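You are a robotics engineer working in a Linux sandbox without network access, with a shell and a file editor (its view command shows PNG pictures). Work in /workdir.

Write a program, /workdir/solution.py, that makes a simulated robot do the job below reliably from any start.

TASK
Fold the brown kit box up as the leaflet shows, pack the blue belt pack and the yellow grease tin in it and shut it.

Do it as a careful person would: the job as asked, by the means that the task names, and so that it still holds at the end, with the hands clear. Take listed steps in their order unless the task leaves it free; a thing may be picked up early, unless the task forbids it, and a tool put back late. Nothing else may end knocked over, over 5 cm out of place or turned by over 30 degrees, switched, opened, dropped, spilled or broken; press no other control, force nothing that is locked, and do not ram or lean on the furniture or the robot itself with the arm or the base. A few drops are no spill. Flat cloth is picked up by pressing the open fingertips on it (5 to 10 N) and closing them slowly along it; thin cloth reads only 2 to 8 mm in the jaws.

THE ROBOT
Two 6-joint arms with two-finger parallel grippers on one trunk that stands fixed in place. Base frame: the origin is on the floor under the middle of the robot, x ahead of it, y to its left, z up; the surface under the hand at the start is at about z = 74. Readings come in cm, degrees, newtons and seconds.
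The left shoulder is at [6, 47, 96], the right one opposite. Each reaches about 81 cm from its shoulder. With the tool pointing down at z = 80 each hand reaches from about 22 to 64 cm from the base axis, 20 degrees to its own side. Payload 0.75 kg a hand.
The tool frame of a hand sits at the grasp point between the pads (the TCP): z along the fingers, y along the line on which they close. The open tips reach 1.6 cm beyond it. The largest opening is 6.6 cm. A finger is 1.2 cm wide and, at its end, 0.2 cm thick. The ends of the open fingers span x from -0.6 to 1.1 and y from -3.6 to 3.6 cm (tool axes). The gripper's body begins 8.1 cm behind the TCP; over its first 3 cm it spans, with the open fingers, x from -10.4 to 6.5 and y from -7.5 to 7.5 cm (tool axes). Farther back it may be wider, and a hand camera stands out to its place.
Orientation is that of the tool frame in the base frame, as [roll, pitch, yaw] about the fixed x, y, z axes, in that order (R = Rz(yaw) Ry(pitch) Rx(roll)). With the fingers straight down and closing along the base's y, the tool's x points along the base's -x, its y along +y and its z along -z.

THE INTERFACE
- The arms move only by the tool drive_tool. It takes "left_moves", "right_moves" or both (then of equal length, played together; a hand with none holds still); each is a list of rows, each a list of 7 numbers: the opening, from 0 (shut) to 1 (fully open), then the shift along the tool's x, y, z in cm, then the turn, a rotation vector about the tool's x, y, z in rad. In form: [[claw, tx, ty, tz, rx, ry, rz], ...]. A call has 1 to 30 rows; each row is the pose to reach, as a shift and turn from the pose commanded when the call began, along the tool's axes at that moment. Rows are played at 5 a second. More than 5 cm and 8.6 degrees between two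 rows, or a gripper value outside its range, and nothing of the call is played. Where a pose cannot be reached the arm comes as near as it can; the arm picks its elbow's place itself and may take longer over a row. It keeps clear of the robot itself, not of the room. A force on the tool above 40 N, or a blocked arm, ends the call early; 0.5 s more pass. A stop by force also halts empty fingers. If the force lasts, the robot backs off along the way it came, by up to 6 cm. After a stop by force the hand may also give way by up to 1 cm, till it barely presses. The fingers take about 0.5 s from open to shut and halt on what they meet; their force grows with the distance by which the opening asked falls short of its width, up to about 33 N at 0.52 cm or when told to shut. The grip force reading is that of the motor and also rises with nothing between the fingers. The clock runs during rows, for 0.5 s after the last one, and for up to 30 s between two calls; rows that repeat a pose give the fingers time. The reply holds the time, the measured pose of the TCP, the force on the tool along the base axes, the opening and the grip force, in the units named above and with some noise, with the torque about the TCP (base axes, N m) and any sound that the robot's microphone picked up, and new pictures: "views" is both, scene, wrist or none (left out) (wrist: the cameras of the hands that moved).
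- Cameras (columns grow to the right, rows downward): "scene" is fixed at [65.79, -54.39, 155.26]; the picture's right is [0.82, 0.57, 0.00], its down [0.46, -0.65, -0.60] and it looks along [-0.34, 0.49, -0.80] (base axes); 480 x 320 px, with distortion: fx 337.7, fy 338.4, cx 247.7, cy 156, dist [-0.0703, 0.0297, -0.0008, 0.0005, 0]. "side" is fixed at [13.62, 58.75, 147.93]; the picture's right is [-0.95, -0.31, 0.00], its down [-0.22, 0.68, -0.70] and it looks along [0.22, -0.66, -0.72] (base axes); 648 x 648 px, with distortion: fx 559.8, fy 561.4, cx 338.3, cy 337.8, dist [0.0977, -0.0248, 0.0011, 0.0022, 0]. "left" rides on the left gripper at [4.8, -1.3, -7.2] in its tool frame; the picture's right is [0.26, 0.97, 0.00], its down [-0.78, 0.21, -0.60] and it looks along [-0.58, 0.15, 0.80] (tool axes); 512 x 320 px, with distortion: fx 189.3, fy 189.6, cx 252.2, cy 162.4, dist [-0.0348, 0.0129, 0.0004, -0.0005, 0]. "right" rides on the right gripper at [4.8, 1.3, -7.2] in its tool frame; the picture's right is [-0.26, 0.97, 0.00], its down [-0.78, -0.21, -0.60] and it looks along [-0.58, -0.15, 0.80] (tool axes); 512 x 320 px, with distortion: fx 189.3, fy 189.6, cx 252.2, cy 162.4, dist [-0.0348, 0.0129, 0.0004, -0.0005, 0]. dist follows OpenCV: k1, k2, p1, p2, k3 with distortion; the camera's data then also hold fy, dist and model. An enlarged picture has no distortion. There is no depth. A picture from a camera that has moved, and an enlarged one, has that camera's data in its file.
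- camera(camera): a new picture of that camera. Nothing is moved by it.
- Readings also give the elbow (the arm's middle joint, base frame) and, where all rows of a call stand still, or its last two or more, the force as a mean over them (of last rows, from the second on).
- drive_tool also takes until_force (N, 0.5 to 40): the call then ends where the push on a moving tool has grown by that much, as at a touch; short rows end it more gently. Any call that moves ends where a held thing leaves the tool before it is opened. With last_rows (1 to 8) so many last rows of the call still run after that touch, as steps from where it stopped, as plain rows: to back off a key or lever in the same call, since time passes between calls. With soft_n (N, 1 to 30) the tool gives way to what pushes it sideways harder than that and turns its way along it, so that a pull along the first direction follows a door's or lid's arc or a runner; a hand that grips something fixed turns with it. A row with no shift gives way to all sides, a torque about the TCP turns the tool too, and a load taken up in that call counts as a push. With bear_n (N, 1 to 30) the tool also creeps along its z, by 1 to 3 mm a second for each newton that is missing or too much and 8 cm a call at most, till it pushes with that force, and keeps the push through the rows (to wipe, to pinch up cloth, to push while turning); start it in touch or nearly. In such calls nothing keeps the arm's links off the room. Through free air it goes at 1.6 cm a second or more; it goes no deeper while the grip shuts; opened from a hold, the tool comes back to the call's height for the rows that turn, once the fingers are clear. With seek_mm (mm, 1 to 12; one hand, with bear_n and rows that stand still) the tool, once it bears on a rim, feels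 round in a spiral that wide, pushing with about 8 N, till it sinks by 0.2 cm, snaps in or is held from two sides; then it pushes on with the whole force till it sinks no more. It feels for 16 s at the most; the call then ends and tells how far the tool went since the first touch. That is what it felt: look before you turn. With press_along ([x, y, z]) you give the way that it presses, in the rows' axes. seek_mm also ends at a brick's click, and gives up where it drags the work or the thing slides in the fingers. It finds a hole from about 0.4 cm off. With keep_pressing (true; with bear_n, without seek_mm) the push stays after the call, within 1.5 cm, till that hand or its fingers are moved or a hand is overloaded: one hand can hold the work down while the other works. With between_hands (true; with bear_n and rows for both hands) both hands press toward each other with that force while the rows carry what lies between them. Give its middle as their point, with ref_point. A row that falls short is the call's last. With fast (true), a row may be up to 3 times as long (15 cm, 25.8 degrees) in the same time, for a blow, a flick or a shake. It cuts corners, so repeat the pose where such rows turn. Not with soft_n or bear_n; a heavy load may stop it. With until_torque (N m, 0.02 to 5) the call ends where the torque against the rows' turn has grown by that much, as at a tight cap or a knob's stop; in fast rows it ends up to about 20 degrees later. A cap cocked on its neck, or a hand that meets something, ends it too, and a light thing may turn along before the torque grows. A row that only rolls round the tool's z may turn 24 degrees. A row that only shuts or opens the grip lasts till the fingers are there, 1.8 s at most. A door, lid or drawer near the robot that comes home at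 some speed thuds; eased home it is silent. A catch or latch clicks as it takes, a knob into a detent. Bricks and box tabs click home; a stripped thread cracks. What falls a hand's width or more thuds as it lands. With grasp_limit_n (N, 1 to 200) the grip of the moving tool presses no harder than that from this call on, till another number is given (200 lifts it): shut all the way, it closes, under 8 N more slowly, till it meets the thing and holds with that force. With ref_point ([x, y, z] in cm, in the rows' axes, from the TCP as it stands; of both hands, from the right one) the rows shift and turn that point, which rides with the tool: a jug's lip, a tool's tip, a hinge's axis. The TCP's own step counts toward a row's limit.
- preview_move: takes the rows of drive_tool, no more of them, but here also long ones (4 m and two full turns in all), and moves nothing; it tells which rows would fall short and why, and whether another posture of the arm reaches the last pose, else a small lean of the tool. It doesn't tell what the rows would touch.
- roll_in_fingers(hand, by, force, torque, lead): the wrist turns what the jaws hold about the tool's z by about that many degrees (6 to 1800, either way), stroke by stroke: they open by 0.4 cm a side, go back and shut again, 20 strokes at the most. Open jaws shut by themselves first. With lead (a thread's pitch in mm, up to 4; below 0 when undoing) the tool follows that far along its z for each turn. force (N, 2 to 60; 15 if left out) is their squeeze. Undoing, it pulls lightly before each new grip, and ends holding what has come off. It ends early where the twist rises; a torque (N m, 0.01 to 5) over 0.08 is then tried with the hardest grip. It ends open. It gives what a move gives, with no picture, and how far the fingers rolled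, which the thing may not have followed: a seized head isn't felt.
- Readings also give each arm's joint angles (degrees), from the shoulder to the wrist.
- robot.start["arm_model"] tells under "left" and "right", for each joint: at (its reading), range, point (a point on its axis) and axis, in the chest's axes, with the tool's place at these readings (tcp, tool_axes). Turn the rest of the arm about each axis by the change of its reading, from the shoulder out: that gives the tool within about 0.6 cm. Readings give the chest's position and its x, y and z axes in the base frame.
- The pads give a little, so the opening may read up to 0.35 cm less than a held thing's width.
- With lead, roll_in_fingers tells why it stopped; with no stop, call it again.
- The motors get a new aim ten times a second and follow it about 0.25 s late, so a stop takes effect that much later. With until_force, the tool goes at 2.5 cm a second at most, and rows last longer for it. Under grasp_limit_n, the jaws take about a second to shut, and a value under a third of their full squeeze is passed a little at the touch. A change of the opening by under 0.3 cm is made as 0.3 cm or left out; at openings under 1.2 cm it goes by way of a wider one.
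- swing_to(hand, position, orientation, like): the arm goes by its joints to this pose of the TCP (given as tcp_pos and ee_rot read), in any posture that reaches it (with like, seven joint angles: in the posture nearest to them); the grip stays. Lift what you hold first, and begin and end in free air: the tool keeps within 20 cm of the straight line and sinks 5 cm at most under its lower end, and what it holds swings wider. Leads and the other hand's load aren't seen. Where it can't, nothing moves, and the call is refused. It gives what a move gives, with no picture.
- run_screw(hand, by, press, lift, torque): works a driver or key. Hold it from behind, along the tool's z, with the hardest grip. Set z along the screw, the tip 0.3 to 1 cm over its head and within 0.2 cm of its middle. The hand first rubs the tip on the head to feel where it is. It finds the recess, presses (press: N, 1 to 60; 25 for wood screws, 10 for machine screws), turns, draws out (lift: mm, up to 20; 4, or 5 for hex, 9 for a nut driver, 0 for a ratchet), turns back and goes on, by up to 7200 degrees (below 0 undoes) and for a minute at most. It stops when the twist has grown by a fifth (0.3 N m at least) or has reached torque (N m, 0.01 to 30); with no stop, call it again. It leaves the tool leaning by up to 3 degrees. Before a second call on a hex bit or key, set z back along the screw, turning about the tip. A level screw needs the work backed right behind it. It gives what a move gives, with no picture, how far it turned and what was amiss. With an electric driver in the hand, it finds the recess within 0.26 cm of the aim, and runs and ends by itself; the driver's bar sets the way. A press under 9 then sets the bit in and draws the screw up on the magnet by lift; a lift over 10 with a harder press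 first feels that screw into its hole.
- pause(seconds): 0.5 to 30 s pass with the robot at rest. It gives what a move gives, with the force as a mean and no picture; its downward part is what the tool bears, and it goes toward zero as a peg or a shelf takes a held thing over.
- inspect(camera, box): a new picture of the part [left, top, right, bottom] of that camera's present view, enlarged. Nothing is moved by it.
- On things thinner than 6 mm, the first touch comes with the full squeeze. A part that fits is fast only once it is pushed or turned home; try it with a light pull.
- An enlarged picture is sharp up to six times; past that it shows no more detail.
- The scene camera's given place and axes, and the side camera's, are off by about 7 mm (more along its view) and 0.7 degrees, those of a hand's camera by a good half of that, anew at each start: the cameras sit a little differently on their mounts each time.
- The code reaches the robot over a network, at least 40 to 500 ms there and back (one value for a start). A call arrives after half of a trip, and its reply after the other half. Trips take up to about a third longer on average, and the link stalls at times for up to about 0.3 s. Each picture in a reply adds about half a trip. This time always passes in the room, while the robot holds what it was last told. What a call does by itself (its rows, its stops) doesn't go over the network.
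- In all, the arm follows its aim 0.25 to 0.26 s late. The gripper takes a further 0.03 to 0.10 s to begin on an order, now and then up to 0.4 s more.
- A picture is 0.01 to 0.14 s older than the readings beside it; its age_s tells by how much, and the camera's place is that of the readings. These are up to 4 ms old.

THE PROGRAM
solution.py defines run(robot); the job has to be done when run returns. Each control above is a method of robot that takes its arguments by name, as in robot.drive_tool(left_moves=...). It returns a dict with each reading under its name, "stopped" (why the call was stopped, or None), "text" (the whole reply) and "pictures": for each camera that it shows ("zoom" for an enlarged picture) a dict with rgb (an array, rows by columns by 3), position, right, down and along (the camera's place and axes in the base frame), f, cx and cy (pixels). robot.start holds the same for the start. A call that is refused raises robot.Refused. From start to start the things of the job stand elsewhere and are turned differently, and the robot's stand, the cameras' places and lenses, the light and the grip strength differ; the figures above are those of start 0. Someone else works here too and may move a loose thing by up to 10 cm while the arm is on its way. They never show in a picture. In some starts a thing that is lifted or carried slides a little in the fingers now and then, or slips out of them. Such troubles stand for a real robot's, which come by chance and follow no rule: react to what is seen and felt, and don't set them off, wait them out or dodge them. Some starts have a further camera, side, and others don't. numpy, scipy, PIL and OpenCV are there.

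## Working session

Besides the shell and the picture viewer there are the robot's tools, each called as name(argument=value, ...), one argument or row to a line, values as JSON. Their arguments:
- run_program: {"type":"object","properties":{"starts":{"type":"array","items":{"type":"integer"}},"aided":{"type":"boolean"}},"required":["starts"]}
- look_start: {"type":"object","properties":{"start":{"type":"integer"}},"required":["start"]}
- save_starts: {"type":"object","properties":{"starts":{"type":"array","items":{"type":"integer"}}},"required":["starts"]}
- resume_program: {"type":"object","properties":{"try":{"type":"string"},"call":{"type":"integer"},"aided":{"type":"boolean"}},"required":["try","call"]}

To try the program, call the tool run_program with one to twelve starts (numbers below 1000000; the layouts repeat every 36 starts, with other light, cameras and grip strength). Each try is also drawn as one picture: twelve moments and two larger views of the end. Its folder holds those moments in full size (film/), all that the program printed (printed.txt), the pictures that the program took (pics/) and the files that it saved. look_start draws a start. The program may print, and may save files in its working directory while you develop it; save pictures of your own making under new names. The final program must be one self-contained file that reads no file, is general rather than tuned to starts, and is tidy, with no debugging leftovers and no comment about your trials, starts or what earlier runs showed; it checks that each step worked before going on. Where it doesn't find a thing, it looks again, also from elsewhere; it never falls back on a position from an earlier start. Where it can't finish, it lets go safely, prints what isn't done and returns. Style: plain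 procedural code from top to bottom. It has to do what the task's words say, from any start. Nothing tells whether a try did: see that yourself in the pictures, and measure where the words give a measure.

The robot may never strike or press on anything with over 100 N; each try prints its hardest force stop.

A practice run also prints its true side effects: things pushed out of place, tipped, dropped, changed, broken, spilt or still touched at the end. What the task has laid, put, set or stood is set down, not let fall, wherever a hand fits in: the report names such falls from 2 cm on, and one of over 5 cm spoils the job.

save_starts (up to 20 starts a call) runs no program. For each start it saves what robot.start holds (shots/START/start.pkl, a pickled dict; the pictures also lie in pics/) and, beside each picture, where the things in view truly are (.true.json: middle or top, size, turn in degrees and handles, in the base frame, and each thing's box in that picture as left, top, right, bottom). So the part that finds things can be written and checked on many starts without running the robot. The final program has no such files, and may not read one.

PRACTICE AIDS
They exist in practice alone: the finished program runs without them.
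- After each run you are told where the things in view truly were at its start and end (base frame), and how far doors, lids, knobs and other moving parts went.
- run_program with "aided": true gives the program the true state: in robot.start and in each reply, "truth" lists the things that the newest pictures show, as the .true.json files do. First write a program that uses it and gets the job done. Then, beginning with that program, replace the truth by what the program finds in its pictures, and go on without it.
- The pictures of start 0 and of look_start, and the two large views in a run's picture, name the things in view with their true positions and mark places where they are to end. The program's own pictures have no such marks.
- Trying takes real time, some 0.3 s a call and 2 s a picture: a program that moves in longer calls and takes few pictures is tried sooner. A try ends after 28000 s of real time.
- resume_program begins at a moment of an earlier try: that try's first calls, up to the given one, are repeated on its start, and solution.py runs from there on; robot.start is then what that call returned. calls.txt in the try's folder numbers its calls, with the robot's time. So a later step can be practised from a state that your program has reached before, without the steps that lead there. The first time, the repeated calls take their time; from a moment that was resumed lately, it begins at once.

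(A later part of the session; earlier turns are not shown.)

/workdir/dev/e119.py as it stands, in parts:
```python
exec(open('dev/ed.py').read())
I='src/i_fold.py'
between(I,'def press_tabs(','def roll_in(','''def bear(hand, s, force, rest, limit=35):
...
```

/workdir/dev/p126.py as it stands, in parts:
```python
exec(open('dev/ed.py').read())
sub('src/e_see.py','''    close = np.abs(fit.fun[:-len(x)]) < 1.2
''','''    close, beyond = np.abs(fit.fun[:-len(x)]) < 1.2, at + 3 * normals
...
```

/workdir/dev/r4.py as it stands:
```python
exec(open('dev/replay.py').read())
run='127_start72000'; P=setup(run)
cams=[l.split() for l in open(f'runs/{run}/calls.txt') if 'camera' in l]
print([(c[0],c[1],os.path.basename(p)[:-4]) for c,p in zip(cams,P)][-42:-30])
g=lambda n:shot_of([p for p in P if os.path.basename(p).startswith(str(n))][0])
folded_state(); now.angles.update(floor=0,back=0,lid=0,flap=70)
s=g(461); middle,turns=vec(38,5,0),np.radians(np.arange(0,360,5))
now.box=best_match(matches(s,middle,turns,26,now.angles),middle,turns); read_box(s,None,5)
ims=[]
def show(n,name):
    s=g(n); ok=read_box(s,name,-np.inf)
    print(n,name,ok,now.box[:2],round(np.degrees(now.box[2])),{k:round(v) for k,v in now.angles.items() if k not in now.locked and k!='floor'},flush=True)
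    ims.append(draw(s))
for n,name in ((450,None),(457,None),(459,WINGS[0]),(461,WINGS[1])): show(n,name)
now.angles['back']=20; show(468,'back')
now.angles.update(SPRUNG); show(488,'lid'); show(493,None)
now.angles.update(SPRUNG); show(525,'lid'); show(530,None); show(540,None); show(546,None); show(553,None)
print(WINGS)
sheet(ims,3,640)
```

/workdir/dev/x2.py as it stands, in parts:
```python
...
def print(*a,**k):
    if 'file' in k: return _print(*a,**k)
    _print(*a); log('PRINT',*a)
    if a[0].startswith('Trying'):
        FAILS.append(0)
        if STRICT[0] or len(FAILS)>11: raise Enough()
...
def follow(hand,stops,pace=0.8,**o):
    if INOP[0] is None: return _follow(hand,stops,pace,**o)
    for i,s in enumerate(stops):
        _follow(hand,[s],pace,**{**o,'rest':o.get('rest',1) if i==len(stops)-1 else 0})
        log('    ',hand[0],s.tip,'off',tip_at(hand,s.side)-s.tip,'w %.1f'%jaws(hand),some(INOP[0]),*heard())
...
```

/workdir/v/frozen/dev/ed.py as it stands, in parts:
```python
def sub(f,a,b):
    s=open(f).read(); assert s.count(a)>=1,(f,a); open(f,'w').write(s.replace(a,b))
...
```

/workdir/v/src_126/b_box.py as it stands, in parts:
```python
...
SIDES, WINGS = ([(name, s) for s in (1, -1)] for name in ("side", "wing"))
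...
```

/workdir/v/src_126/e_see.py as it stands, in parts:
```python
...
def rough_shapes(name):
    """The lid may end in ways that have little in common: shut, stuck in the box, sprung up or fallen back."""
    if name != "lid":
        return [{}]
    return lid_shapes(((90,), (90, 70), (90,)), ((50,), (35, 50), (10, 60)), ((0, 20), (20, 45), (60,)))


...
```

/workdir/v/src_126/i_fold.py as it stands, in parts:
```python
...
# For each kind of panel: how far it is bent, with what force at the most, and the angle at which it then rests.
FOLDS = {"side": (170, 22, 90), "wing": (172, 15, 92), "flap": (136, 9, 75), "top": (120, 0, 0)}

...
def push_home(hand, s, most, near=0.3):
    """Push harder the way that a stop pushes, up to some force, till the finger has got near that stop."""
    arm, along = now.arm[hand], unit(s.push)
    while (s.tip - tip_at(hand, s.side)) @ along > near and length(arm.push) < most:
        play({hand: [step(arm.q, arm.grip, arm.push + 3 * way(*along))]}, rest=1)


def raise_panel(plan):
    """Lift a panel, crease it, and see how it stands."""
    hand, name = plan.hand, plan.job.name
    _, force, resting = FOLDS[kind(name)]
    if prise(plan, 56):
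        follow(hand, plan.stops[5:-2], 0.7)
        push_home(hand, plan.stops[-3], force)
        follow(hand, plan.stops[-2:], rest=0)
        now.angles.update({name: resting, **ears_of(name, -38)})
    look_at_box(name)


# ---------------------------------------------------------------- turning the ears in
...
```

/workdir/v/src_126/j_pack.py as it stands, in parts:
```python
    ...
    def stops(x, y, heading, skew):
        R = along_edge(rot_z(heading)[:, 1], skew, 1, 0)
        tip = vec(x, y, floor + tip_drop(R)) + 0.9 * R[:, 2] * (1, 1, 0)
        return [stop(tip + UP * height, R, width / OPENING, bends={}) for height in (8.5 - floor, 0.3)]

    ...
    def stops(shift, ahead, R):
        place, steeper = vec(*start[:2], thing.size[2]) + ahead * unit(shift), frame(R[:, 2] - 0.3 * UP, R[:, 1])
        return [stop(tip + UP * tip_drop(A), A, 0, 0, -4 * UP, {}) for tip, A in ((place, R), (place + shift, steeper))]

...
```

```bash
cd /workdir; cat > dev/wg.py <<'E'
import glob,re,sys
for f in sorted(glob.glob('runs/1[01][0-9]_*/texts.txt')+glob.glob('runs/120_*/texts.txt')+glob.glob('runs/130_*/texts.txt')):
    rows=[]
    for l in open(f):
        t=float(l.split()[0]); a={k:int(v) for k,v in re.findall(r'\b([A-Z]+)=(-?\d+)\b',l)}; rows.append((t,a))
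    for w in ('LW','RW'):
        v=[a.get(w,0) for t,a in rows]; i=0
        while i<len(v):
            if v[i]>135:
                j=i
                while j<len(v) and v[j]>135: j+=1
                bw=next((k for k in range(j,len(v)) if rows[k][1].get('BW',0)>60),len(v)-1)
                nx=next((k for k in range(j,len(v)) if v[k]>135),len(v))
                if j<len(v): print(f.split('/')[1][:3]+f.split('/')[1][9:],w,v[i:j],'->',v[min(j+1,len(v)-1)],v[min(bw,nx)-3],end=' ; ')
                i=j
            i+=1
    print()
E
python3 dev/wg.py | grep -v '^$' | tail -48 | sed 's/, /,/g' | cut -c1-170
```

```text
10638 LW [171] -> 88 88 ; 10638 RW [172] -> 90 90 ; 
10649 LW [171] -> 88 88 ; 10649 RW [172] -> 90 90 ; 
10672 LW [172] -> 88 88 ; 10672 RW [169] -> 87 87 ; 
10694 LW [172] -> 90 90 ; 10694 RW [172] -> 89 89 ; 
115101 LW [172] -> 91 90 ; 115101 RW [172] -> 91 91 ; 
115113 LW [171] -> 90 90 ; 115113 RW [172] -> 90 90 ; 115113 RW [172] -> 96 95 ; 
115125 LW [172] -> 88 88 ; 115125 LW [172] -> 93 93 ; 115125 RW [171] -> 87 87 ; 
115135 LW [172] -> 90 90 ; 115135 RW [172] -> 90 90 ; 115135 RW [172] -> 95 95 ; 
116163 LW [172] -> 90 90 ; 116163 LW [172] -> 95 95 ; 116163 RW [172] -> 90 89 ; 
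116172 LW [170] -> 88 88 ; 116172 LW [172] -> 94 94 ; 116172 RW [170] -> 89 89 ; 
116176 RW [172] -> 90 90 ; 
117150 LW [172] -> 91 90 ; 117150 RW [172] -> 90 90 ; 
117152 RW [172] -> 90 90 ; 
117154 LW [172] -> 89 89 ; 117154 RW [171] -> 88 88 ; 
117176 LW [170] -> 88 88 ; 117176 RW [171] -> 88 88 ; 
118156 LW [171] -> 88 88 ; 118156 LW [172] -> 93 93 ; 118156 RW [172] -> 89 89 ; 
118158 LW [168] -> 87 87 ; 118158 RW [172] -> 88 88 ; 
118159 LW [172] -> 90 90 ; 118159 LW [172] -> 95 95 ; 118159 RW [172] -> 90 90 ; 
118160 LW [171] -> 88 88 ; 118160 RW [172] -> 90 89 ; 
119164 LW [168] -> 87 87 ; 119164 RW [172] -> 90 90 ; 
119165 LW [163] -> 84 84 ; 119165 LW [170] -> 90 90 ; 119165 RW [172] -> 89 89 ; 119165 RW [172] -> 94 94 ; 
119167 LW [172] -> 90 90 ; 119167 RW [172] -> 90 90 ; 
119168 LW [172] -> 88 88 ; 119168 LW [172] -> 93 93 ; 119168 RW [172] -> 90 89 ; 
120169 LW [170] -> 88 88 ; 120169 RW [172] -> 90 90 ; 
120170 LW [172] -> 91 91 ; 120170 LW [172] -> 96 96 ; 120170 RW [172] -> 91 91 ; 120170 RW [172] -> 96 96 ; 
120174 LW [171] -> 88 88 ; 120174 RW [172] -> 89 89 ; 
120175 LW [172] -> 89 89 ; 120175 LW [172] -> 94 94 ; 120175 RW [172] -> 89 89 ; 
13072000 RW [168] -> 91 91 ; 
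```

```bash
cd /workdir; cat > dev/p132.py <<'E'
exec(open('dev/ed.py').read())
sub('src/i_fold.py','''        push_home(hand, plan.stops[-3], force)
        follow(hand, plan.stops[-2:], rest=0)
''','''        push_home(hand, plan.stops[-3], force)
        if name in WINGS:  # a wing that leans out would catch on the ear, and a second creasing leaves it further in
            follow(hand, plan.stops[-4:-10:-1] + plan.stops[-8:-2], 0.7, rest=3)
            push_home(hand, plan.stops[-3], force)
        follow(hand, plan.stops[-2:], rest=0)
''')
sub('src/i_fold.py','"wing": (172, 15, 92)','"wing": (172, 15, 94)')
sub('src/e_see.py','((50,), (35, 50), (10, 60))','((50,), (50, 35, 20), (60, 10))')
E
python3 dev/p132.py; python3 dev/r4.py | tail -9 | cut -c1-200
cat > dev/z2.py <<'E'
CH=90
_so=still_open; ONCE=[1]
def still_open(names):
    if names==['lid'] and ONCE[0]: ONCE[0]=0; return [WINGS[0]]
    return _so(names)
E
./mk.sh dev/x2.py dev/st72.py dev/z1.py dev/z2.py
```

```text
468 back True [36.01 -0.1 ] 196 {'back': 23, 'lid': -1, 'flap': 61, ('ear', 1, 1): 90, ('wing', 1): 100, ('ear', -1, 1): 90, ('wing', -1): 89}
488 lid True [33.21  7.87] 197 {'back': 44, 'lid': 16, 'flap': 60, ('ear', 1, 1): 90, ('wing', 1): 100, ('ear', -1, 1): 89, ('wing', -1): 89}
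493 None True [33.16  8.04] 197 {'back': 45, 'lid': 18, 'flap': 59, ('ear', 1, 1): 90, ('wing', 1): 100, ('ear', -1, 1): 89, ('wing', -1): 88}
525 lid True [31.51 14.6 ] 200 {'back': 48, 'lid': 16, 'flap': 60, ('ear', 1, 1): 89, ('wing', 1): 100, ('ear', -1, 1): 94, ('wing', -1): 80}
530 None True [31.47 14.98] 201 {'back': 44, 'lid': 21, 'flap': 60, ('ear', 1, 1): 89, ('wing', 1): 100, ('ear', -1, 1): 94, ('wing', -1): 80}
540 None False [31.47 14.98] 201 {'back': 44, 'lid': 21, 'flap': 60, ('ear', 1, 1): 89, ('wing', 1): 100, ('ear', -1, 1): 94, ('wing', -1): 80}
546 None False [31.47 14.98] 201 {'back': 44, 'lid': 21, 'flap': 60, ('ear', 1, 1): 89, ('wing', 1): 100, ('ear', -1, 1): 94, ('wing', -1): 80}
553 None True [33.16 10.45] 182 {'back': 24, 'lid': 21, 'flap': 60, ('ear', 1, 1): 89, ('wing', 1): 100, ('ear', -1, 1): 94, ('wing', -1): 80}
[('wing', 1), ('wing', -1)]
```

resume_program(
  try="127_start72000",
  call=403,
  aided=true,
)

```text
start 72000: the program ran to its end; ended at 1229 s after 64 calls; force stops 0; side effects: none; picture: runs/132_start72000/film.png
truly, at the start (base frame, cm): brown kit box middle [44.4, 8.2, 74.1], turned 176.0 degrees; blue belt pack middle [38.4, -34.8, 75.0], turned -54.0 degrees; brown kit box inside top [44.4, 8.1, 74.3], turned 176.0 degrees; yellow grease tin middle [24.2, -13.8, 75.0], turned -62.0 degrees; brown kit box lid flap middle [42.3, -21.2, 74.1], turned to 0.0 degrees (shut 90.0, open 0.0); brown kit box right side middle [32.6, 9.1, 74.1], turned to -0.0 degrees (shut 90.0, open 0.0); brown kit box right back ear middle [31.9, -1.2, 74.1], turned to 0.0 degrees (shut 90.0, open 0.0); brown kit box back wall middle [43.7, -2.1, 74.1], turned to -0.0 degrees (shut 90.0, open 0.0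); brown kit box lid middle [43.0, -11.9, 74.1], turned to 0.0 degrees (shut 90.0, open 0.0); brown kit box right front ear middle [33.4, 19.3, 74.1], turned to -0.0 degrees (shut 90.0, open 0.0); brown kit box right lid wing middle [32.3, -11.4, 74.1], turned to 0.0 degrees (shut 90.0, open 0.0); brown kit box front wall middle [45.1, 18.5, 74.1], turned to -0.0 degrees (shut 90.0, open 0.0); brown kit box left lid wing middle [53.7, -12.9, 74.1], turned to 0.0 degrees (shut 90.0, open 0.0); brown kit box wall top middle [45.4, 21.5, 74.1], turned to -0.0 degrees (shut 90.0, open 0.0); brown kit box left side middle [56.2, 7.4, 74.1], turned to -0.0 degrees (shut 90.0, open 0.0); brown kit box left back ear middle [55.5, -2.8, 74.1], turned to 0.0 degrees (shut 90.0, open 0.0)
truly, at the end (base frame, cm): brown kit box middle [35.8, 7.8, 74.1], turned -156.0 degrees; blue belt pack middle [32.7, 5.6, 75.3], turned 114.0 degrees; brown kit box inside top [35.8, 7.6, 74.3], turned -156.0 degrees; yellow grease tin middle [39.0, 8.3, 75.3], turned 105.0 degrees; brown kit box wall top middle [32.8, 14.5, 79.4], turned to 94.4 degrees (shut 90.0, open 0.0); brown kit box right side middle [27.4, 4.1, 76.8], turned to 90.1 degrees (shut 90.0, open 0.0); brown kit box right lid wing middle [28.1, 3.9, 77.1], turned to 94.4 degrees (shut 90.0, open 0.0); brown kit box lid middle [36.1, 7.1, 79.1], turned to 94.8 degrees (shut 90.0, open 0.0); brown kit box front wall middle [32.7, 14.8, 76.8], turned to 89.5 degrees (shut 90.0, open 0.0); brown kit box inner wall middle [33.0, 14.2, 76.8], turned to 84.8 degrees (shut 90.0, open 0.0); brown kit box lid flap middle [33.2, 13.7, 76.6], turned to 84.9 degrees (shut 90.0, open 0.0); brown kit box right back ear middle [33.1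, -1.4, 76.8], turned to 89.5 degrees (shut 90.0, open 0.0); brown kit box back wall middle [38.9, 0.7, 76.8], turned to 87.8 degrees (shut 90.0, open 0.0); brown kit box left lid wing middle [44.0, 10.9, 77.1], turned to 88.6 degrees (shut 90.0, open 0.0); brown kit box left side middle [44.1, 11.5, 76.8], turned to 90.4 degrees (shut 90.0, open 0.0)
truly, parts that move: brown kit box lid flap turns from 90 (shut) to 0 (open) degrees: 0 at the start, 0 to 109.6 on the way, 84.9 at the end; brown kit box right side turns from 90 (shut) to 0 (open) degrees: -0 at the start, -0 to 90.3 on the way, 90.1 at the end; brown kit box right back ear turns from 90 (shut) to 0 (open) degrees: 0 at the start, 0 to 90.1 on the way, 89.5 at the end; brown kit box back wall turns from 90 (shut) to 0 (open) degrees: -0 at the start, -0.1 to 90.5 on the way, 87.8 at the end; brown kit box lid turns from 90 (shut) to 0 (open) degrees: 0 at the start, -0.1 to 94.8 on the way, 94.8 at the end; brown kit box right front ear turns from 90 (shut) to 0 (open) degrees: -0 at the start, -0 to 89.6 on the way, 89.6 at the end; brown kit box right lid wing turns from 90 (shut) to 0 (open) degrees: 0 at the start, 0 to 170.4 on the way, 94.4 at the end; brown kit box front wall turns from 90 (shut) to 0 (open) degrees: -0 at the start, -0 to 89.6 on the way, 89.5 at the end
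```

```bash
cd /workdir; R=$(ls -d runs/13[2-9]_start72000 | tail -1); cut -c1-190 $R/log.txt; grep -o "^[0-9.]* \|RW=[0-9]*" $R/texts.txt | tr '\n' ' ' | cut -c1-900
```

```text
 1043 SLIDE to (35.8,9.3,205.4)
 1074   tow (36,9,205) e(-0.0,1.2,1.4)
 1077   look None LS=90/90 RS=90/90 LF=0/90 RF=0/90 LB=90/90 RB=90/90 FW=90/90 WT=94/90 IW=85/90 LW=89/100 RW=86/100 FL=67/68 (36,9,205) e(0.0,0.8,1.3)
 1077 SLIDE to (35.8,8.9,205.3)
 1077 PLAN w+ r 4.2 (14.1,21) (-0.1,-0.6) -1 hold (0,16.5) (0,0.5)
 1098   look None LW=89/90 (36,9,205) e(-0.1,0.9,1.3)
 1124   look w+ RW=95/96 (36,9,205) e(-0.2,0.7,1.4)
 1124 DONE w+  (36,9,205) e(-0.2,0.7,1.4)
 1124 PLAN lid r 2.1 (0,28.7) (-0.2,-0.3) 0 hold (0,-6.9) (0.4,0.7)
 1141   look None RF=90/90 (36,9,205) e(-0.0,1.2,1.1)
 1144   look w+ RW=95/100 (36,9,205) e(-0.0,1.1,1.3)
 1147   look w- RW=95/94 (36,9,205) e(-0.0,1.1,1.3)
 1169   look back BW=22/24 FL=58/66 (36,9,205) e(-0.1,0.6,1.4)
 1169   lift LS=90 RS=90 RF=90 LB=90 RB=89 FW=90 WT=94 IW=85 BW=22 LW=89 RW=95 FL=58 | LS=90 RS=90 LF=90 RF=90 LB=90 RB=90 FW=90 WT=90 IW=90 BW=24 LID=-3 LW=91 RW=95 FL=66
 1172     appr moved (0.2,0.6,-1.4) tilt 0 BW=22 LW=89 RW=95 FL=58 l(-0.2,-7.2,5.7)10N r(-1.9,31.3,1.5)6N
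 1183     r0/47 moved (0.2,0.6,-1.4) tilt 0 BW=90 LID=9 LW=89 RW=95 FL=58 l(-0.2,-7.2,5.7)11N r(-0.4,8.5,7.3)3N
 1183 TUCK
 1186     r0/12 moved (0.2,0.6,-1.4) tilt 0 BW=90 LID=55 LW=89 RW=95 FL=58 l(-0.2,-7.2,5.7)10N r(-0.8,5.7,6.2)5N
 1196     l0/40 moved (0.4,0.9,-1.4) tilt 0 BW=89 LID=60 LW=89 RW=95 FL=110 l(-0.3,-6.3,10.4)9N r(-0.6,4.3,6.7)3N
 1197     r+l0/5 moved (0.4,0.9,-1.4) tilt 0 BW=86 LID=67 LW=89 RW=95 FL=106 l(-0.2,-6.4,9.5)3N r(-0.6,4.6,6.5)8N
 1198     r0/1 moved (0.4,0.9,-1.4) tilt 0 BW=85 LID=70 LW=89 RW=95 FL=105 l(-0.2,-6.4,9.5)3N r(-0.6,4.6,6.3)9N
 1200     r+l0/5 moved (0.4,1.1,-1.4) tilt 0 BW=86 LID=74 LW=89 RW=95 FL=98 l(-0.2,-7,8.7)4N r(-0.6,4.4,6)10N
 1202     r+l0/5 moved (0.3,1.2,-1.4) tilt 0 BW=86 LID=78 LW=89 RW=94 FL=96 l(-0.1,-7.3,7.7)4N r(-0.6,4.2,5.7)11N
 1204     r+l0/5 moved (0.3,1.3,-1.4) tilt 0 BW=87 LID=82 LW=89 RW=94 FL=93 l(0,-7.6,6.7)3N r(-0.7,4,5.5)10N
 1207     l0/11 moved (0.3,1.1,-1.4) tilt 0 BW=87 LID=82 LW=89 RW=94 FL=93 l(0.1,-12.7,7.8)6N r(-0.6,4.1,5.5)8N
 1207 TUCKED
 1210     r0/11 moved (0.3,1.1,-1.4) tilt 0 BW=88 LID=95 LW=89 RW=94 FL=85 l(0.1,-12.7,7.9)5N r(-0.5,4,4.7)9N
 1216     r0/27 moved (0.3,1.1,-1.4) tilt 0 BW=88 LID=95 LW=89 RW=94 FL=85 l(0.2,-12.7,7.8)4N r(-0.8,15.5,17.1)10N
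 1229   look lid BW=88/88 LID=95/90 FL=85/90 (36,9,205) e(0.0,0.9,0.8)
 1229 DONE lid  (36,9,205) e(0.0,0.9,0.8)
 1229 END LS=90 RS=90 RF=90 LB=90 RB=90 FW=90 WT=94 IW=85 BW=88 LID=95 LW=89 RW=94 FL=85 [([32.7, 5.6, 75.3], 114.0, 0), ([39.0, 8.3, 75.3], 105.0, 0)]
1041.8  RW=86 1042.6  RW=86 1060.4  RW=86 1061.3  RW=86 1063.7  RW=86 1067.3  RW=86 1071.3  RW=86 1072.9  RW=86 1074.5  RW=86 1077.0  RW=86 1090.1  RW=86 1091.5  RW=86 1093.1  RW=86 1097.7  RW=86 1104.6  RW=86 1110.2  RW=168 1116.2  RW=170 1118.4  RW=95 1123.8  RW=95 1126.4  RW=95 1128.6  RW=95 1132.5  RW=95 1133.9  RW=95 1135.5  RW=95 1140.9  RW=95 1143.8  RW=95 1147.1  RW=95 1150.4  RW=95 1154.0  RW=95 1160.6  RW=95 1166.4  RW=95 1169.0  RW=95 1172.3  RW=95 1178.9  RW=95 1182.9  RW=95 1186.4  RW=95 1193.0  RW=95 1195.6  RW=95 1197.4  RW=95 1198.4  RW=95 1200.2  RW=95 1202.0  RW=94 1203.8  RW=94 1206.8  RW=94 1210.3  RW=94 1216.5  RW=94 1221.0  RW=94 1223.6  RW=94 1228.8  RW=94 
```

```bash
cd /workdir; cat src/[a-y]_*.py > solution.py; python3 dev/unused.py; awk 'length>120' src/*.py; ls src; wc solution.py; cp -r src v/src_133; diff -r v/src_126 src; python3 -c "import ast;ast.parse(open('solution.py').read())"; grep -n -i "open(\|truth\|pickle\|debug\|imwrite" solution.py
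```

```text
unused top ['run']
pack_job ['state']
unused attrs {None}
bad blank runs 0 2341
a_base.py
b_box.py
c_move.py
d_room.py
e_see.py
f_look.py
g_plan.py
h_shift.py
i_fold.py
j_pack.py
k_lid.py
l_run.py
  2340  15110 110890 solution.py
diff -r v/src_126/e_see.py src/e_see.py
190c190
<     return lid_shapes(((90,), (90, 70), (90,)), ((50,), (35, 50), (10, 60)), ((0, 20), (20, 45), (60,)))
---
>     return lid_shapes(((90,), (90, 70), (90,)), ((50,), (50, 35, 20), (60, 10)), ((0, 20), (20, 45), (60,)))
diff -r v/src_126/i_fold.py src/i_fold.py
6c6
< FOLDS = {"side": (170, 22, 90), "wing": (172, 15, 92), "flap": (136, 9, 75), "top": (120, 0, 0)}
---
> FOLDS = {"side": (170, 22, 90), "wing": (172, 15, 94), "flap": (136, 9, 75), "top": (120, 0, 0)}
119a120,122
>         if name in WINGS:  # a wing that leans out would catch on the ear, and a second creasing leaves it further in
>             follow(hand, plan.stops[-4:-10:-1] + plan.stops[-8:-2], 0.7, rest=3)
>             push_home(hand, plan.stops[-3], force)
2197:        if still_open(WINGS):
2277:def still_open(names):
2282:        return [] if lid_is_shut() else now.angles["back"] < 8 and still_open(WINGS) or names
2297:            troubled, left = False, still_open(names)
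2308:    if troubled or still_open(names):
```

run_program(
  starts=[108000,108012,108010,108032,108027,108007,108016,108029,108003,108021,108034,108005],
)

```text
start 108000: the program ran to its end; ended at 1253 s after 487 calls; force stops 1, the hardest at 40 N; side effects: none; picture: runs/133_start108000/film.png
truly, at the start (base frame, cm): brown kit box middle [44.4, 8.2, 74.1], turned 176.0 degrees; blue belt pack middle [38.4, -34.8, 75.0], turned -54.0 degrees; brown kit box inside top [44.4, 8.1, 74.3], turned 176.0 degrees; yellow grease tin middle [24.2, -13.8, 75.0], turned -62.0 degrees; brown kit box lid flap middle [42.3, -21.2, 74.1], turned to 0.0 degrees (shut 90.0, open 0.0); brown kit box right side middle [32.6, 9.1, 74.1], turned to -0.0 degrees (shut 90.0, open 0.0); brown kit box right front ear middle [33.4, 19.3, 74.1], turned to -0.0 degrees (shut 90.0, open 0.0); brown kit box right back ear middle [31.9, -1.2, 74.1], turned to 0.0 degrees (shut 90.0, open 0.0); brown kit box front wall middle [45.1, 18.5, 74.1], turned to -0.0 degrees (shut 90.0, open 0.0); brown kit box back wall middle [43.7, -2.1, 74.1], turned to -0.0 degrees (shut 90.0, open 0.0); brown kit box lid middle [43.0, -11.9, 74.1], turned to 0.0 degrees (shut 90.0, open 0.0); brown kit box wall top middle [45.4, 21.5, 74.1], turned to -0.0 degrees (shut 90.0, open 0.0); brown kit box right lid wing middle [32.3, -11.4, 74.1], turned to 0.0 degrees (shut 90.0, open 0.0); brown kit box inner wall middle [45.6, 24.4, 74.1], turned to -0.0 degrees (shut 90.0, open 0.0); brown kit box left lid wing middle [53.7, -12.9, 74.1], turned to 0.0 degrees (shut 90.0, open 0.0); brown kit box left side middle [56.2, 7.4, 74.1], turned to -0.0 degrees (shut 90.0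, open 0.0)
truly, at the end (base frame, cm): brown kit box middle [33.6, 0.7, 74.1], turned -149.0 degrees; blue belt pack middle [30.9, -1.8, 75.3], turned 122.0 degrees; yellow grease tin middle [36.9, 2.1, 75.3], turned -175.0 degrees; brown kit box left front ear middle [35.2, 10.2, 76.8], turned to 89.6 degrees (shut 90.0, open 0.0); brown kit box wall top middle [29.8, 7.0, 79.4], turned to 94.2 degrees (shut 90.0, open 0.0); brown kit box front wall middle [29.6, 7.3, 76.8], turned to 89.5 degrees (shut 90.0, open 0.0); brown kit box right back ear middle [32.1, -8.8, 76.8], turned to 89.5 degrees (shut 90.0, open 0.0); brown kit box inner wall middle [30.0, 6.7, 76.8], turned to 85.0 degrees (shut 90.0, open 0.0); brown kit box lid flap middle [30.2, 6.3, 77.1], turned to 87.0 degrees (shut 90.0, open 0.0); brown kit box left side middle [41.5, 5.4, 76.8], turned to 89.8 degrees (shut 90.0, open 0.0); brown kit box left lid wing middle [41.1, 4.8, 77.4], turned to 94.3 degrees (shut 90.0, open 0.0); brown kit box back wall middle [37.6, -6.0, 76.8], turned to 87.7 degrees (shut 90.0, open 0.0); brown kit box right front ear middle [24.5, 3.8, 76.8], turned to 89.6 degrees (shut 90.0, open 0.0); brown kit box right lid wing middle [26.5, -4.1, 77.4], turned to 95.2 degrees (shut 90.0, open 0.0); brown kit box right side middle [25.8, -4.0, 76.8], turned to 89.8 degrees (shut 90.0, open 0.0); brown kit box lid middle [34.0, 0.1, 79.4], turned to 92.8 degrees (shut 90.0, open 0.0)
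truly, parts that move: brown kit box lid flap turns from 90 (shut) to 0 (open) degrees: 0 at the start, 0 to 131.1 on the way, 87 at the end; brown kit box right side turns from 90 (shut) to 0 (open) degrees: -0 at the start, -0 to 161.5 on the way, 89.8 at the end; brown kit box right front ear turns from 90 (shut) to 0 (open) degrees: -0 at the start, -78.9 to 172 on the way, 89.6 at the end; brown kit box right back ear turns from 90 (shut) to 0 (open) degrees: 0 at the start, -78.9 to 172 on the way, 89.5 at the end; brown kit box front wall turns from 90 (shut) to 0 (open) degrees: -0 at the start, -0 to 90.5 on the way, 89.5 at the end; brown kit box back wall turns from 90 (shut) to 0 (open) degrees: -0 at the start, -0.7 to 90.5 on the way, 87.7 at the end; brown kit box lid turns from 90 (shut) to 0 (open) degrees: 0 at the start, -0.3 to 92.8 on the way, 92.8 at the end; brown kit box wall top turns from 90 (shut) to 0 (open) degrees: -0 at the start, -0.1 to 97.4 on the way, 94.2 at the end
Trying again, since a hand was stopped in row 2 (right hand): the force on the tool passed its limit at 40 N (the readings are from after the stop); the commanded pose is now the measured one
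The box is folded, packed and shut.

start 108012: the program ran to its end; ended at 1036 s after 393 calls; force stops 0; side effects: none; picture: runs/133_start108012/film.png
truly, at the start (base frame, cm): brown kit box middle [33.9, 6.6, 74.1], turned -30.0 degrees; blue belt pack middle [44.7, -22.5, 75.0], turned -167.0 degrees; brown kit box inside top [34.0, 6.8, 74.3], turned -30.0 degrees; yellow grease tin middle [23.1, -31.5, 75.0], turned 97.0 degrees; brown kit box left side middle [23.7, 12.5, 74.1], turned to -0.0 degrees (shut 90.0, open 0.0); brown kit box right front ear middle [39.0, -8.1, 74.1], turned to -0.0 degrees (shut 90.0, open 0.0); brown kit box front wall middle [28.8, -2.3, 74.1], turned to -0.0 degrees (shut 90.0, open 0.0); brown kit box left front ear middle [18.6, 3.6, 74.1], turned to -0.0 degrees (shut 90.0, open 0.0); brown kit box back wall middle [39.1, 15.6, 74.1], turned to -0.0 degrees (shut 90.0, open 0.0); brown kit box wall top middle [27.3, -4.9, 74.1], turned to -0.0 degrees (shut 90.0, open 0.0); brown kit box left back ear middle [28.8, 21.4, 74.1], turned to 0.0 degrees (shut 90.0, open 0.0); brown kit box inner wall middle [25.8, -7.4, 74.1], turned to -0.0 degrees (shut 90.0, open 0.0); brown kit box right side middle [44.1, 0.8, 74.1], turned to 0.0 degrees (shut 90.0, open 0.0); brown kit box right back ear middle [49.2, 9.7, 74.1], turned to 0.0 degrees (shut 90.0, open 0.0); brown kit box lid middle [43.9, 24.1, 74.1], turned to 0.0 degrees (shut 90.0, open 0.0); brown kit box left lid wing middle [34.8, 29.7, 74.1], turned to 0.0 degrees (shut 90.0, open 0.0)
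truly, at the end (base frame, cm): brown kit box middle [33.7, -1.6, 74.1], turned -28.0 degrees; blue belt pack middle [30.2, 0.0, 75.3], turned -117.0 degrees; brown kit box inside top [33.7, -1.5, 74.3], turned -28.0 degrees; yellow grease tin middle [37.6, -3.6, 75.3], turned -58.0 degrees; brown kit box right front ear middle [35.8, -11.0, 76.8], turned to 89.6 degrees (shut 90.0, open 0.0); brown kit box wall top middle [30.2, -8.1, 79.4], turned to 92.8 degrees (shut 90.0, open 0.0); brown kit box front wall middle [30.1, -8.4, 76.8], turned to 89.5 degrees (shut 90.0, open 0.0); brown kit box inner wall middle [30.4, -7.8, 76.8], turned to 86.5 degrees (shut 90.0, open 0.0); brown kit box left back ear middle [31.6, 7.8, 76.8], turned to 89.5 degrees (shut 90.0, open 0.0); brown kit box lid flap middle [30.6, -7.4, 76.8], turned to 85.7 degrees (shut 90.0, open 0.0); brown kit box left front ear middle [24.7, -5.2, 76.8], turned to 89.6 degrees (shut 90.0, open 0.0); brown kit box back wall middle [37.3, 5.2, 76.8], turned to 87.7 degrees (shut 90.0, open 0.0); brown kit box right side middle [41.8, -5.9, 76.8], turned to 89.6 degrees (shut 90.0, open 0.0); brown kit box right lid wing middle [41.4, -5.2, 77.2], turned to 94.9 degrees (shut 90.0, open 0.0); brown kit box left lid wing middle [26.3, 2.7, 77.2], turned to 94.5 degrees (shut 90.0, open 0.0); brown kit box lid middle [34.0, -1.0, 79.2], turned to 94.1 degrees (shut 90.0, open 0.0)
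truly, parts that move: brown kit box left side turns from 90 (shut) to 0 (open) degrees: -0 at the start, -0 to 161.5 on the way, 89.7 at the end; brown kit box right front ear turns from 90 (shut) to 0 (open) degrees: -0 at the start, -76.7 to 172 on the way, 89.6 at the end; brown kit box front wall turns from 90 (shut) to 0 (open) degrees: -0 at the start, -0.1 to 90.6 on the way, 89.5 at the end; brown kit box left front ear turns from 90 (shut) to 0 (open) degrees: -0 at the start, -78.8 to 172 on the way, 89.6 at the end; brown kit box back wall turns from 90 (shut) to 0 (open) degrees: -0 at the start, -1.1 to 90.5 on the way, 87.7 at the end; brown kit box wall top turns from 90 (shut) to 0 (open) degrees: -0 at the start, -0 to 94.8 on the way, 92.8 at the end; brown kit box left back ear turns from 90 (shut) to 0 (open) degrees: 0 at the start, -78.9 to 172 on the way, 89.5 at the end; brown kit box inner wall turns from 90 (shut) to 0 (open) degrees: -0 at the start, -0 to 129.1 on the way, 86.5 at the end
The box is folded, packed and shut.

start 108010: the program ran to its end; ended at 1265 s after 425 calls; force stops 0; side effects: none; picture: runs/133_start108010/film.png
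truly, at the start (base frame, cm): brown kit box middle [38.6, 17.4, 74.1], turned -6.0 degrees; blue belt pack middle [40.3, -25.4, 75.0], turned -156.0 degrees; brown kit box inside top [38.6, 17.5, 74.3], turned -6.0 degrees; yellow grease tin middle [37.3, -9.1, 75.0], turned 170.0 degrees; brown kit box back wall middle [39.6, 27.6, 74.1], turned to -0.0 degrees (shut 90.0, open 0.0); brown kit box right side middle [50.4, 16.2, 74.1], turned to -0.0 degrees (shut 90.0, open 0.0); brown kit box right back ear middle [51.3, 26.4, 74.1], turned to 0.0 degrees (shut 90.0, open 0.0); brown kit box left side middle [26.8, 18.5, 74.1], turned to -0.0 degrees (shut 90.0, open 0.0); brown kit box front wall middle [37.6, 7.1, 74.1], turned to -0.0 degrees (shut 90.0, open 0.0); brown kit box left back ear middle [27.8, 28.7, 74.1], turned to 0.0 degrees (shut 90.0, open 0.0); brown kit box wall top middle [37.3, 4.1, 74.1], turned to -0.0 degrees (shut 90.0, open 0.0); brown kit box right front ear middle [49.4, 6.0, 74.1], turned to -0.0 degrees (shut 90.0, open 0.0); brown kit box lid middle [40.5, 37.4, 74.1], turned to 0.0 degrees (shut 90.0, open 0.0); brown kit box left front ear middle [25.9, 8.3, 74.1], turned to -0.0 degrees (shut 90.0, open 0.0); brown kit box inner wall middle [37.0, 1.2, 74.1], turned to -0.0 degrees (shut 90.0, open 0.0); brown kit box right lid wing middle [51.2, 36.7, 74.1], turned to 0.0 degrees (shut 90.0, open 0.0)
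truly, at the end (base frame, cm): brown kit box middle [33.2, -0.9, 74.1], turned -26.0 degrees; blue belt pack middle [36.6, -2.2, 75.3], turned -117.0 degrees; brown kit box inside top [33.3, -0.8, 74.3], turned -26.0 degrees; yellow grease tin middle [30.0, 0.8, 75.3], turned -116.0 degrees; brown kit box right front ear middle [35.5, -10.3, 76.8], turned to 89.6 degrees (shut 90.0, open 0.0); brown kit box wall top middle [30.0, -7.5, 79.4], turned to 92.0 degrees (shut 90.0, open 0.0); brown kit box left back ear middle [30.9, 8.4, 76.8], turned to 89.5 degrees (shut 90.0, open 0.0); brown kit box front wall middle [29.8, -7.8, 76.8], turned to 89.5 degrees (shut 90.0, open 0.0); brown kit box inner wall middle [30.1, -7.2, 76.8], turned to 87.2 degrees (shut 90.0, open 0.0); brown kit box lid flap middle [30.3, -6.8, 77.0], turned to 86.5 degrees (shut 90.0, open 0.0); brown kit box back wall middle [36.7, 6.0, 76.8], turned to 87.7 degrees (shut 90.0, open 0.0); brown kit box left front ear middle [24.4, -4.8, 76.8], turned to 89.6 degrees (shut 90.0, open 0.0); brown kit box right side middle [41.4, -5.0, 76.8], turned to 90.0 degrees (shut 90.0, open 0.0); brown kit box left lid wing middle [25.8, 3.2, 77.3], turned to 95.7 degrees (shut 90.0, open 0.0); brown kit box right lid wing middle [41.0, -4.3, 77.3], turned to 96.3 degrees (shut 90.0, open 0.0); brown kit box left side middle [25.0, 3.1, 76.8], turned to 89.6 degrees (shut 90.0, open 0.0)
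truly, parts that move: brown kit box back wall turns from 90 (shut) to 0 (open) degrees: -0 at the start, -1.1 to 90.5 on the way, 87.7 at the end; brown kit box right side turns from 90 (shut) to 0 (open) degrees: -0 at the start, -0 to 160.3 on the way, 90 at the end; brown kit box right back ear turns from 90 (shut) to 0 (open) degrees: 0 at the start, -75.6 to 172 on the way, 89.5 at the end; brown kit box left side turns from 90 (shut) to 0 (open) degrees: -0 at the start, -0 to 161.7 on the way, 89.6 at the end; brown kit box front wall turns from 90 (shut) to 0 (open) degrees: -0 at the start, -0.2 to 90.6 on the way, 89.5 at the end; brown kit box left back ear turns from 90 (shut) to 0 (open) degrees: 0 at the start, -78.9 to 172 on the way, 89.5 at the end; brown kit box wall top turns from 90 (shut) to 0 (open) degrees: -0 at the start, -0.1 to 94.6 on the way, 92 at the end; brown kit box right front ear turns from 90 (shut) to 0 (open) degrees: -0 at the start, -75.6 to 172 on the way, 89.6 at the end
The box is folded, packed and shut.

start 108032: the program ran to its end; ended at 1056 s after 384 calls; force stops 0; side effects: none; picture: runs/133_start108032/film.png
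truly, at the start (base frame, cm): brown kit box middle [34.8, 1.3, 74.1], turned 15.0 degrees; blue belt pack middle [35.4, -36.8, 75.0], turned 112.0 degrees; brown kit box inside top [34.8, 1.4, 74.3], turned 15.0 degrees; yellow grease tin middle [40.2, -22.3, 75.0], turned 121.0 degrees; brown kit box inner wall middle [39.0, -14.5, 74.1], turned to -0.0 degrees (shut 90.0, open 0.0); brown kit box left side middle [23.4, -1.8, 74.1], turned to 0.0 degrees (shut 90.0, open 0.0); brown kit box left back ear middle [20.8, 8.2, 74.1], turned to 0.0 degrees (shut 90.0, open 0.0); brown kit box back wall middle [32.2, 11.2, 74.1], turned to -0.0 degrees (shut 90.0, open 0.0); brown kit box wall top middle [38.2, -11.6, 74.1], turned to -0.0 degrees (shut 90.0, open 0.0); brown kit box left front ear middle [26.1, -11.7, 74.1], turned to -0.0 degrees (shut 90.0, open 0.0); brown kit box front wall middle [37.5, -8.7, 74.1], turned to -0.0 degrees (shut 90.0, open 0.0); brown kit box right side middle [46.3, 4.3, 74.1], turned to 0.0 degrees (shut 90.0, open 0.0); brown kit box left lid wing middle [19.3, 18.3, 74.1], turned to 0.0 degrees (shut 90.0, open 0.0); brown kit box lid middle [29.7, 20.7, 74.1], turned to 0.0 degrees (shut 90.0, open 0.0); brown kit box right back ear middle [43.6, 14.2, 74.1], turned to 0.0 degrees (shut 90.0, open 0.0); calculator middle [70.1, -36.5, 75.0], turned -81.0 degrees
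truly, at the end (base frame, cm): brown kit box middle [35.0, -2.1, 74.1], turned -11.0 degrees; blue belt pack middle [31.6, -1.5, 75.3], turned -100.0 degrees; brown kit box inside top [35.1, -1.9, 74.3], turned -11.0 degrees; yellow grease tin middle [39.9, -2.6, 75.3], turned 37.0 degrees; brown kit box wall top middle [33.7, -9.3, 79.5], turned to 89.7 degrees (shut 90.0, open 0.0); brown kit box front wall middle [33.6, -9.6, 76.8], turned to 89.5 degrees (shut 90.0, open 0.0); brown kit box right front ear middle [39.8, -10.5, 76.8], turned to 89.6 degrees (shut 90.0, open 0.0); brown kit box inner wall middle [33.8, -8.9, 76.8], turned to 89.5 degrees (shut 90.0, open 0.0); brown kit box lid flap middle [33.8, -8.5, 77.3], turned to 87.4 degrees (shut 90.0, open 0.0); brown kit box left front ear middle [27.6, -8.2, 76.8], turned to 89.6 degrees (shut 90.0, open 0.0); brown kit box left back ear middle [30.3, 6.3, 76.8], turned to 89.5 degrees (shut 90.0, open 0.0); brown kit box back wall middle [36.5, 5.5, 76.8], turned to 87.6 degrees (shut 90.0, open 0.0); brown kit box lid middle [35.2, -1.4, 79.5], turned to 92.3 degrees (shut 90.0, open 0.0); brown kit box right lid wing middle [43.5, -3.3, 77.4], turned to 95.8 degrees (shut 90.0, open 0.0); brown kit box right back ear middle [42.5, 4.0, 76.8], turned to 89.5 degrees (shut 90.0, open 0.0); brown kit box right side middle [44.1, -3.8, 76.8], turned to 89.4 degrees (shut 90.0, open 0.0)
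truly, parts that move: brown kit box inner wall turns from 90 (shut) to 0 (open) degrees: -0 at the start, -0 to 126.3 on the way, 89.5 at the end; brown kit box left side turns from 90 (shut) to 0 (open) degrees: 0 at the start, 0 to 161.5 on the way, 89.9 at the end; brown kit box left back ear turns from 90 (shut) to 0 (open) degrees: 0 at the start, -78.9 to 172 on the way, 89.5 at the end; brown kit box back wall turns from 90 (shut) to 0 (open) degrees: -0 at the start, -1.2 to 90.5 on the way, 87.6 at the end; brown kit box wall top turns from 90 (shut) to 0 (open) degrees: -0 at the start, -0 to 90.9 on the way, 89.7 at the end; brown kit box left front ear turns from 90 (shut) to 0 (open) degrees: -0 at the start, -78.8 to 172 on the way, 89.6 at the end; brown kit box front wall turns from 90 (shut) to 0 (open) degrees: -0 at the start, -0.1 to 90.6 on the way, 89.5 at the end; brown kit box right side turns from 90 (shut) to 0 (open) degrees: 0 at the start, 0 to 160 on the way, 89.4 at the end
The box is folded, packed and shut.

start 108027: the program ran to its end; ended at 1127 s after 441 calls; force stops 1, the hardest at 40 N; side effects: none; picture: runs/133_start108027/film.png
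truly, at the start (base frame, cm): brown kit box middle [31.3, 17.6, 74.1], turned 56.0 degrees; blue belt pack middle [54.1, -18.8, 75.0], turned -51.0 degrees; brown kit box inside top [31.2, 17.7, 74.3], turned 56.0 degrees; yellow grease tin middle [50.7, -5.8, 75.0], turned -143.0 degrees; brown kit box right side middle [38.0, 27.4, 74.1], turned to 0.0 degrees (shut 90.0, open 0.0); brown kit box right front ear middle [46.4, 21.6, 74.1], turned to -0.0 degrees (shut 90.0, open 0.0); brown kit box front wall middle [39.9, 11.8, 74.1], turned to -0.0 degrees (shut 90.0, open 0.0); brown kit box wall top middle [42.3, 10.1, 74.1], turned to -0.0 degrees (shut 90.0, open 0.0); brown kit box right back ear middle [29.5, 33.1, 74.1], turned to 0.0 degrees (shut 90.0, open 0.0); brown kit box back wall middle [22.8, 23.4, 74.1], turned to -0.0 degrees (shut 90.0, open 0.0); brown kit box inner wall middle [44.8, 8.5, 74.1], turned to -0.0 degrees (shut 90.0, open 0.0); brown kit box left side middle [24.7, 7.8, 74.1], turned to 0.0 degrees (shut 90.0, open 0.0); brown kit box left front ear middle [33.2, 2.1, 74.1], turned to -0.0 degrees (shut 90.0, open 0.0); brown kit box left back ear middle [16.2, 13.6, 74.1], turned to 0.0 degrees (shut 90.0, open 0.0); brown kit box right lid wing middle [20.4, 38.0, 74.1], turned to 0.0 degrees (shut 90.0, open 0.0); brown kit box lid middle [14.7, 28.9, 74.1], turned to 0.0 degrees (shut 90.0, open 0.0)
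truly, at the end (base frame, cm): brown kit box middle [40.6, -2.3, 74.1], turned -168.0 degrees; blue belt pack middle [37.1, -4.3, 75.3], turned 102.0 degrees; brown kit box inside top [40.7, -2.4, 74.3], turned -168.0 degrees; yellow grease tin middle [43.8, -2.7, 75.3], turned -120.0 degrees; brown kit box right back ear middle [36.1, -10.7, 76.8], turned to 89.5 degrees (shut 90.0, open 0.0); brown kit box back wall middle [42.2, -9.8, 76.8], turned to 87.8 degrees (shut 90.0, open 0.0); brown kit box wall top middle [39.1, 4.9, 79.4], turned to 94.3 degrees (shut 90.0, open 0.0); brown kit box front wall middle [39.0, 5.3, 76.8], turned to 89.5 degrees (shut 90.0, open 0.0); brown kit box right lid wing middle [32.4, -4.5, 77.1], turned to 95.0 degrees (shut 90.0, open 0.0); brown kit box right front ear middle [33.0, 3.6, 76.8], turned to 89.6 degrees (shut 90.0, open 0.0); brown kit box inner wall middle [39.2, 4.6, 76.8], turned to 84.9 degrees (shut 90.0, open 0.0); brown kit box right side middle [31.7, -4.2, 76.8], turned to 90.6 degrees (shut 90.0, open 0.0); brown kit box lid flap middle [39.3, 4.1, 76.6], turned to 84.9 degrees (shut 90.0, open 0.0); brown kit box left front ear middle [45.2, 6.2, 76.8], turned to 89.6 degrees (shut 90.0, open 0.0); brown kit box left back ear middle [48.2, -8.1, 76.8], turned to 89.5 degrees (shut 90.0, open 0.0); brown kit box lid middle [40.8, -2.9, 79.1], turned to 94.8 degrees (shut 90.0, open 0.0)
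truly, parts that move: brown kit box right side turns from 90 (shut) to 0 (open) degrees: 0 at the start, 0 to 161.9 on the way, 90.6 at the end; brown kit box right front ear turns from 90 (shut) to 0 (open) degrees: -0 at the start, -78.9 to 172 on the way, 89.6 at the end; brown kit box front wall turns from 90 (shut) to 0 (open) degrees: -0 at the start, -0.1 to 89.9 on the way, 89.5 at the end; brown kit box wall top turns from 90 (shut) to 0 (open) degrees: -0 at the start, -0 to 97.6 on the way, 94.3 at the end; brown kit box right back ear turns from 90 (shut) to 0 (open) degrees: 0 at the start, -78.9 to 172 on the way, 89.5 at the end; brown kit box back wall turns from 90 (shut) to 0 (open) degrees: -0 at the start, -1.1 to 90.5 on the way, 87.8 at the end; brown kit box inner wall turns from 90 (shut) to 0 (open) degrees: -0 at the start, -0 to 109.3 on the way, 84.9 at the end; brown kit box left side turns from 90 (shut) to 0 (open) degrees: 0 at the start, 0 to 161.4 on the way, 90.6 at the end
Trying again, since a hand was stopped in row 30 (left hand): the force on the tool passed its limit at 40 N (the readings are from after the stop); the commanded pose is now the measured one
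The box is folded, packed and shut.

start 108007: the program ran to its end; ended at 1001 s after 382 calls; force stops 0; side effects: none; picture: runs/133_start108007/film.png
truly, at the start (base frame, cm): brown kit box middle [35.5, 13.8, 74.1], turned -154.0 degrees; blue belt pack middle [31.5, -36.7, 75.0], turned -64.0 degrees; brown kit box inside top [35.6, 13.7, 74.3], turned -154.0 degrees; yellow grease tin middle [40.2, -25.7, 75.0], turned -74.0 degrees; brown kit box back wall middle [40.0, 4.5, 74.1], turned to -0.0 degrees (shut 90.0, open 0.0); brown kit box right back ear middle [29.3, -0.5, 74.1], turned to 0.0 degrees (shut 90.0, open 0.0); brown kit box right side middle [24.8, 8.7, 74.1], turned to -0.0 degrees (shut 90.0, open 0.0); brown kit box lid middle [44.2, -4.3, 74.1], turned to 0.0 degrees (shut 90.0, open 0.0); brown kit box left back ear middle [50.6, 9.7, 74.1], turned to 0.0 degrees (shut 90.0, open 0.0); brown kit box right lid wing middle [34.7, -9.3, 74.1], turned to 0.0 degrees (shut 90.0, open 0.0); brown kit box left side middle [46.1, 18.9, 74.1], turned to -0.0 degrees (shut 90.0, open 0.0); brown kit box front wall middle [31.0, 23.1, 74.1], turned to -0.0 degrees (shut 90.0, open 0.0); brown kit box right front ear middle [20.4, 17.9, 74.1], turned to -0.0 degrees (shut 90.0, open 0.0); brown kit box wall top middle [29.7, 25.8, 74.1], turned to -0.0 degrees (shut 90.0, open 0.0); brown kit box left lid wing middle [54.0, 0.0, 74.1], turned to 0.0 degrees (shut 90.0, open 0.0); brown kit box left front ear middle [41.7, 28.2, 74.1], turned to -0.0 degrees (shut 90.0, open 0.0)
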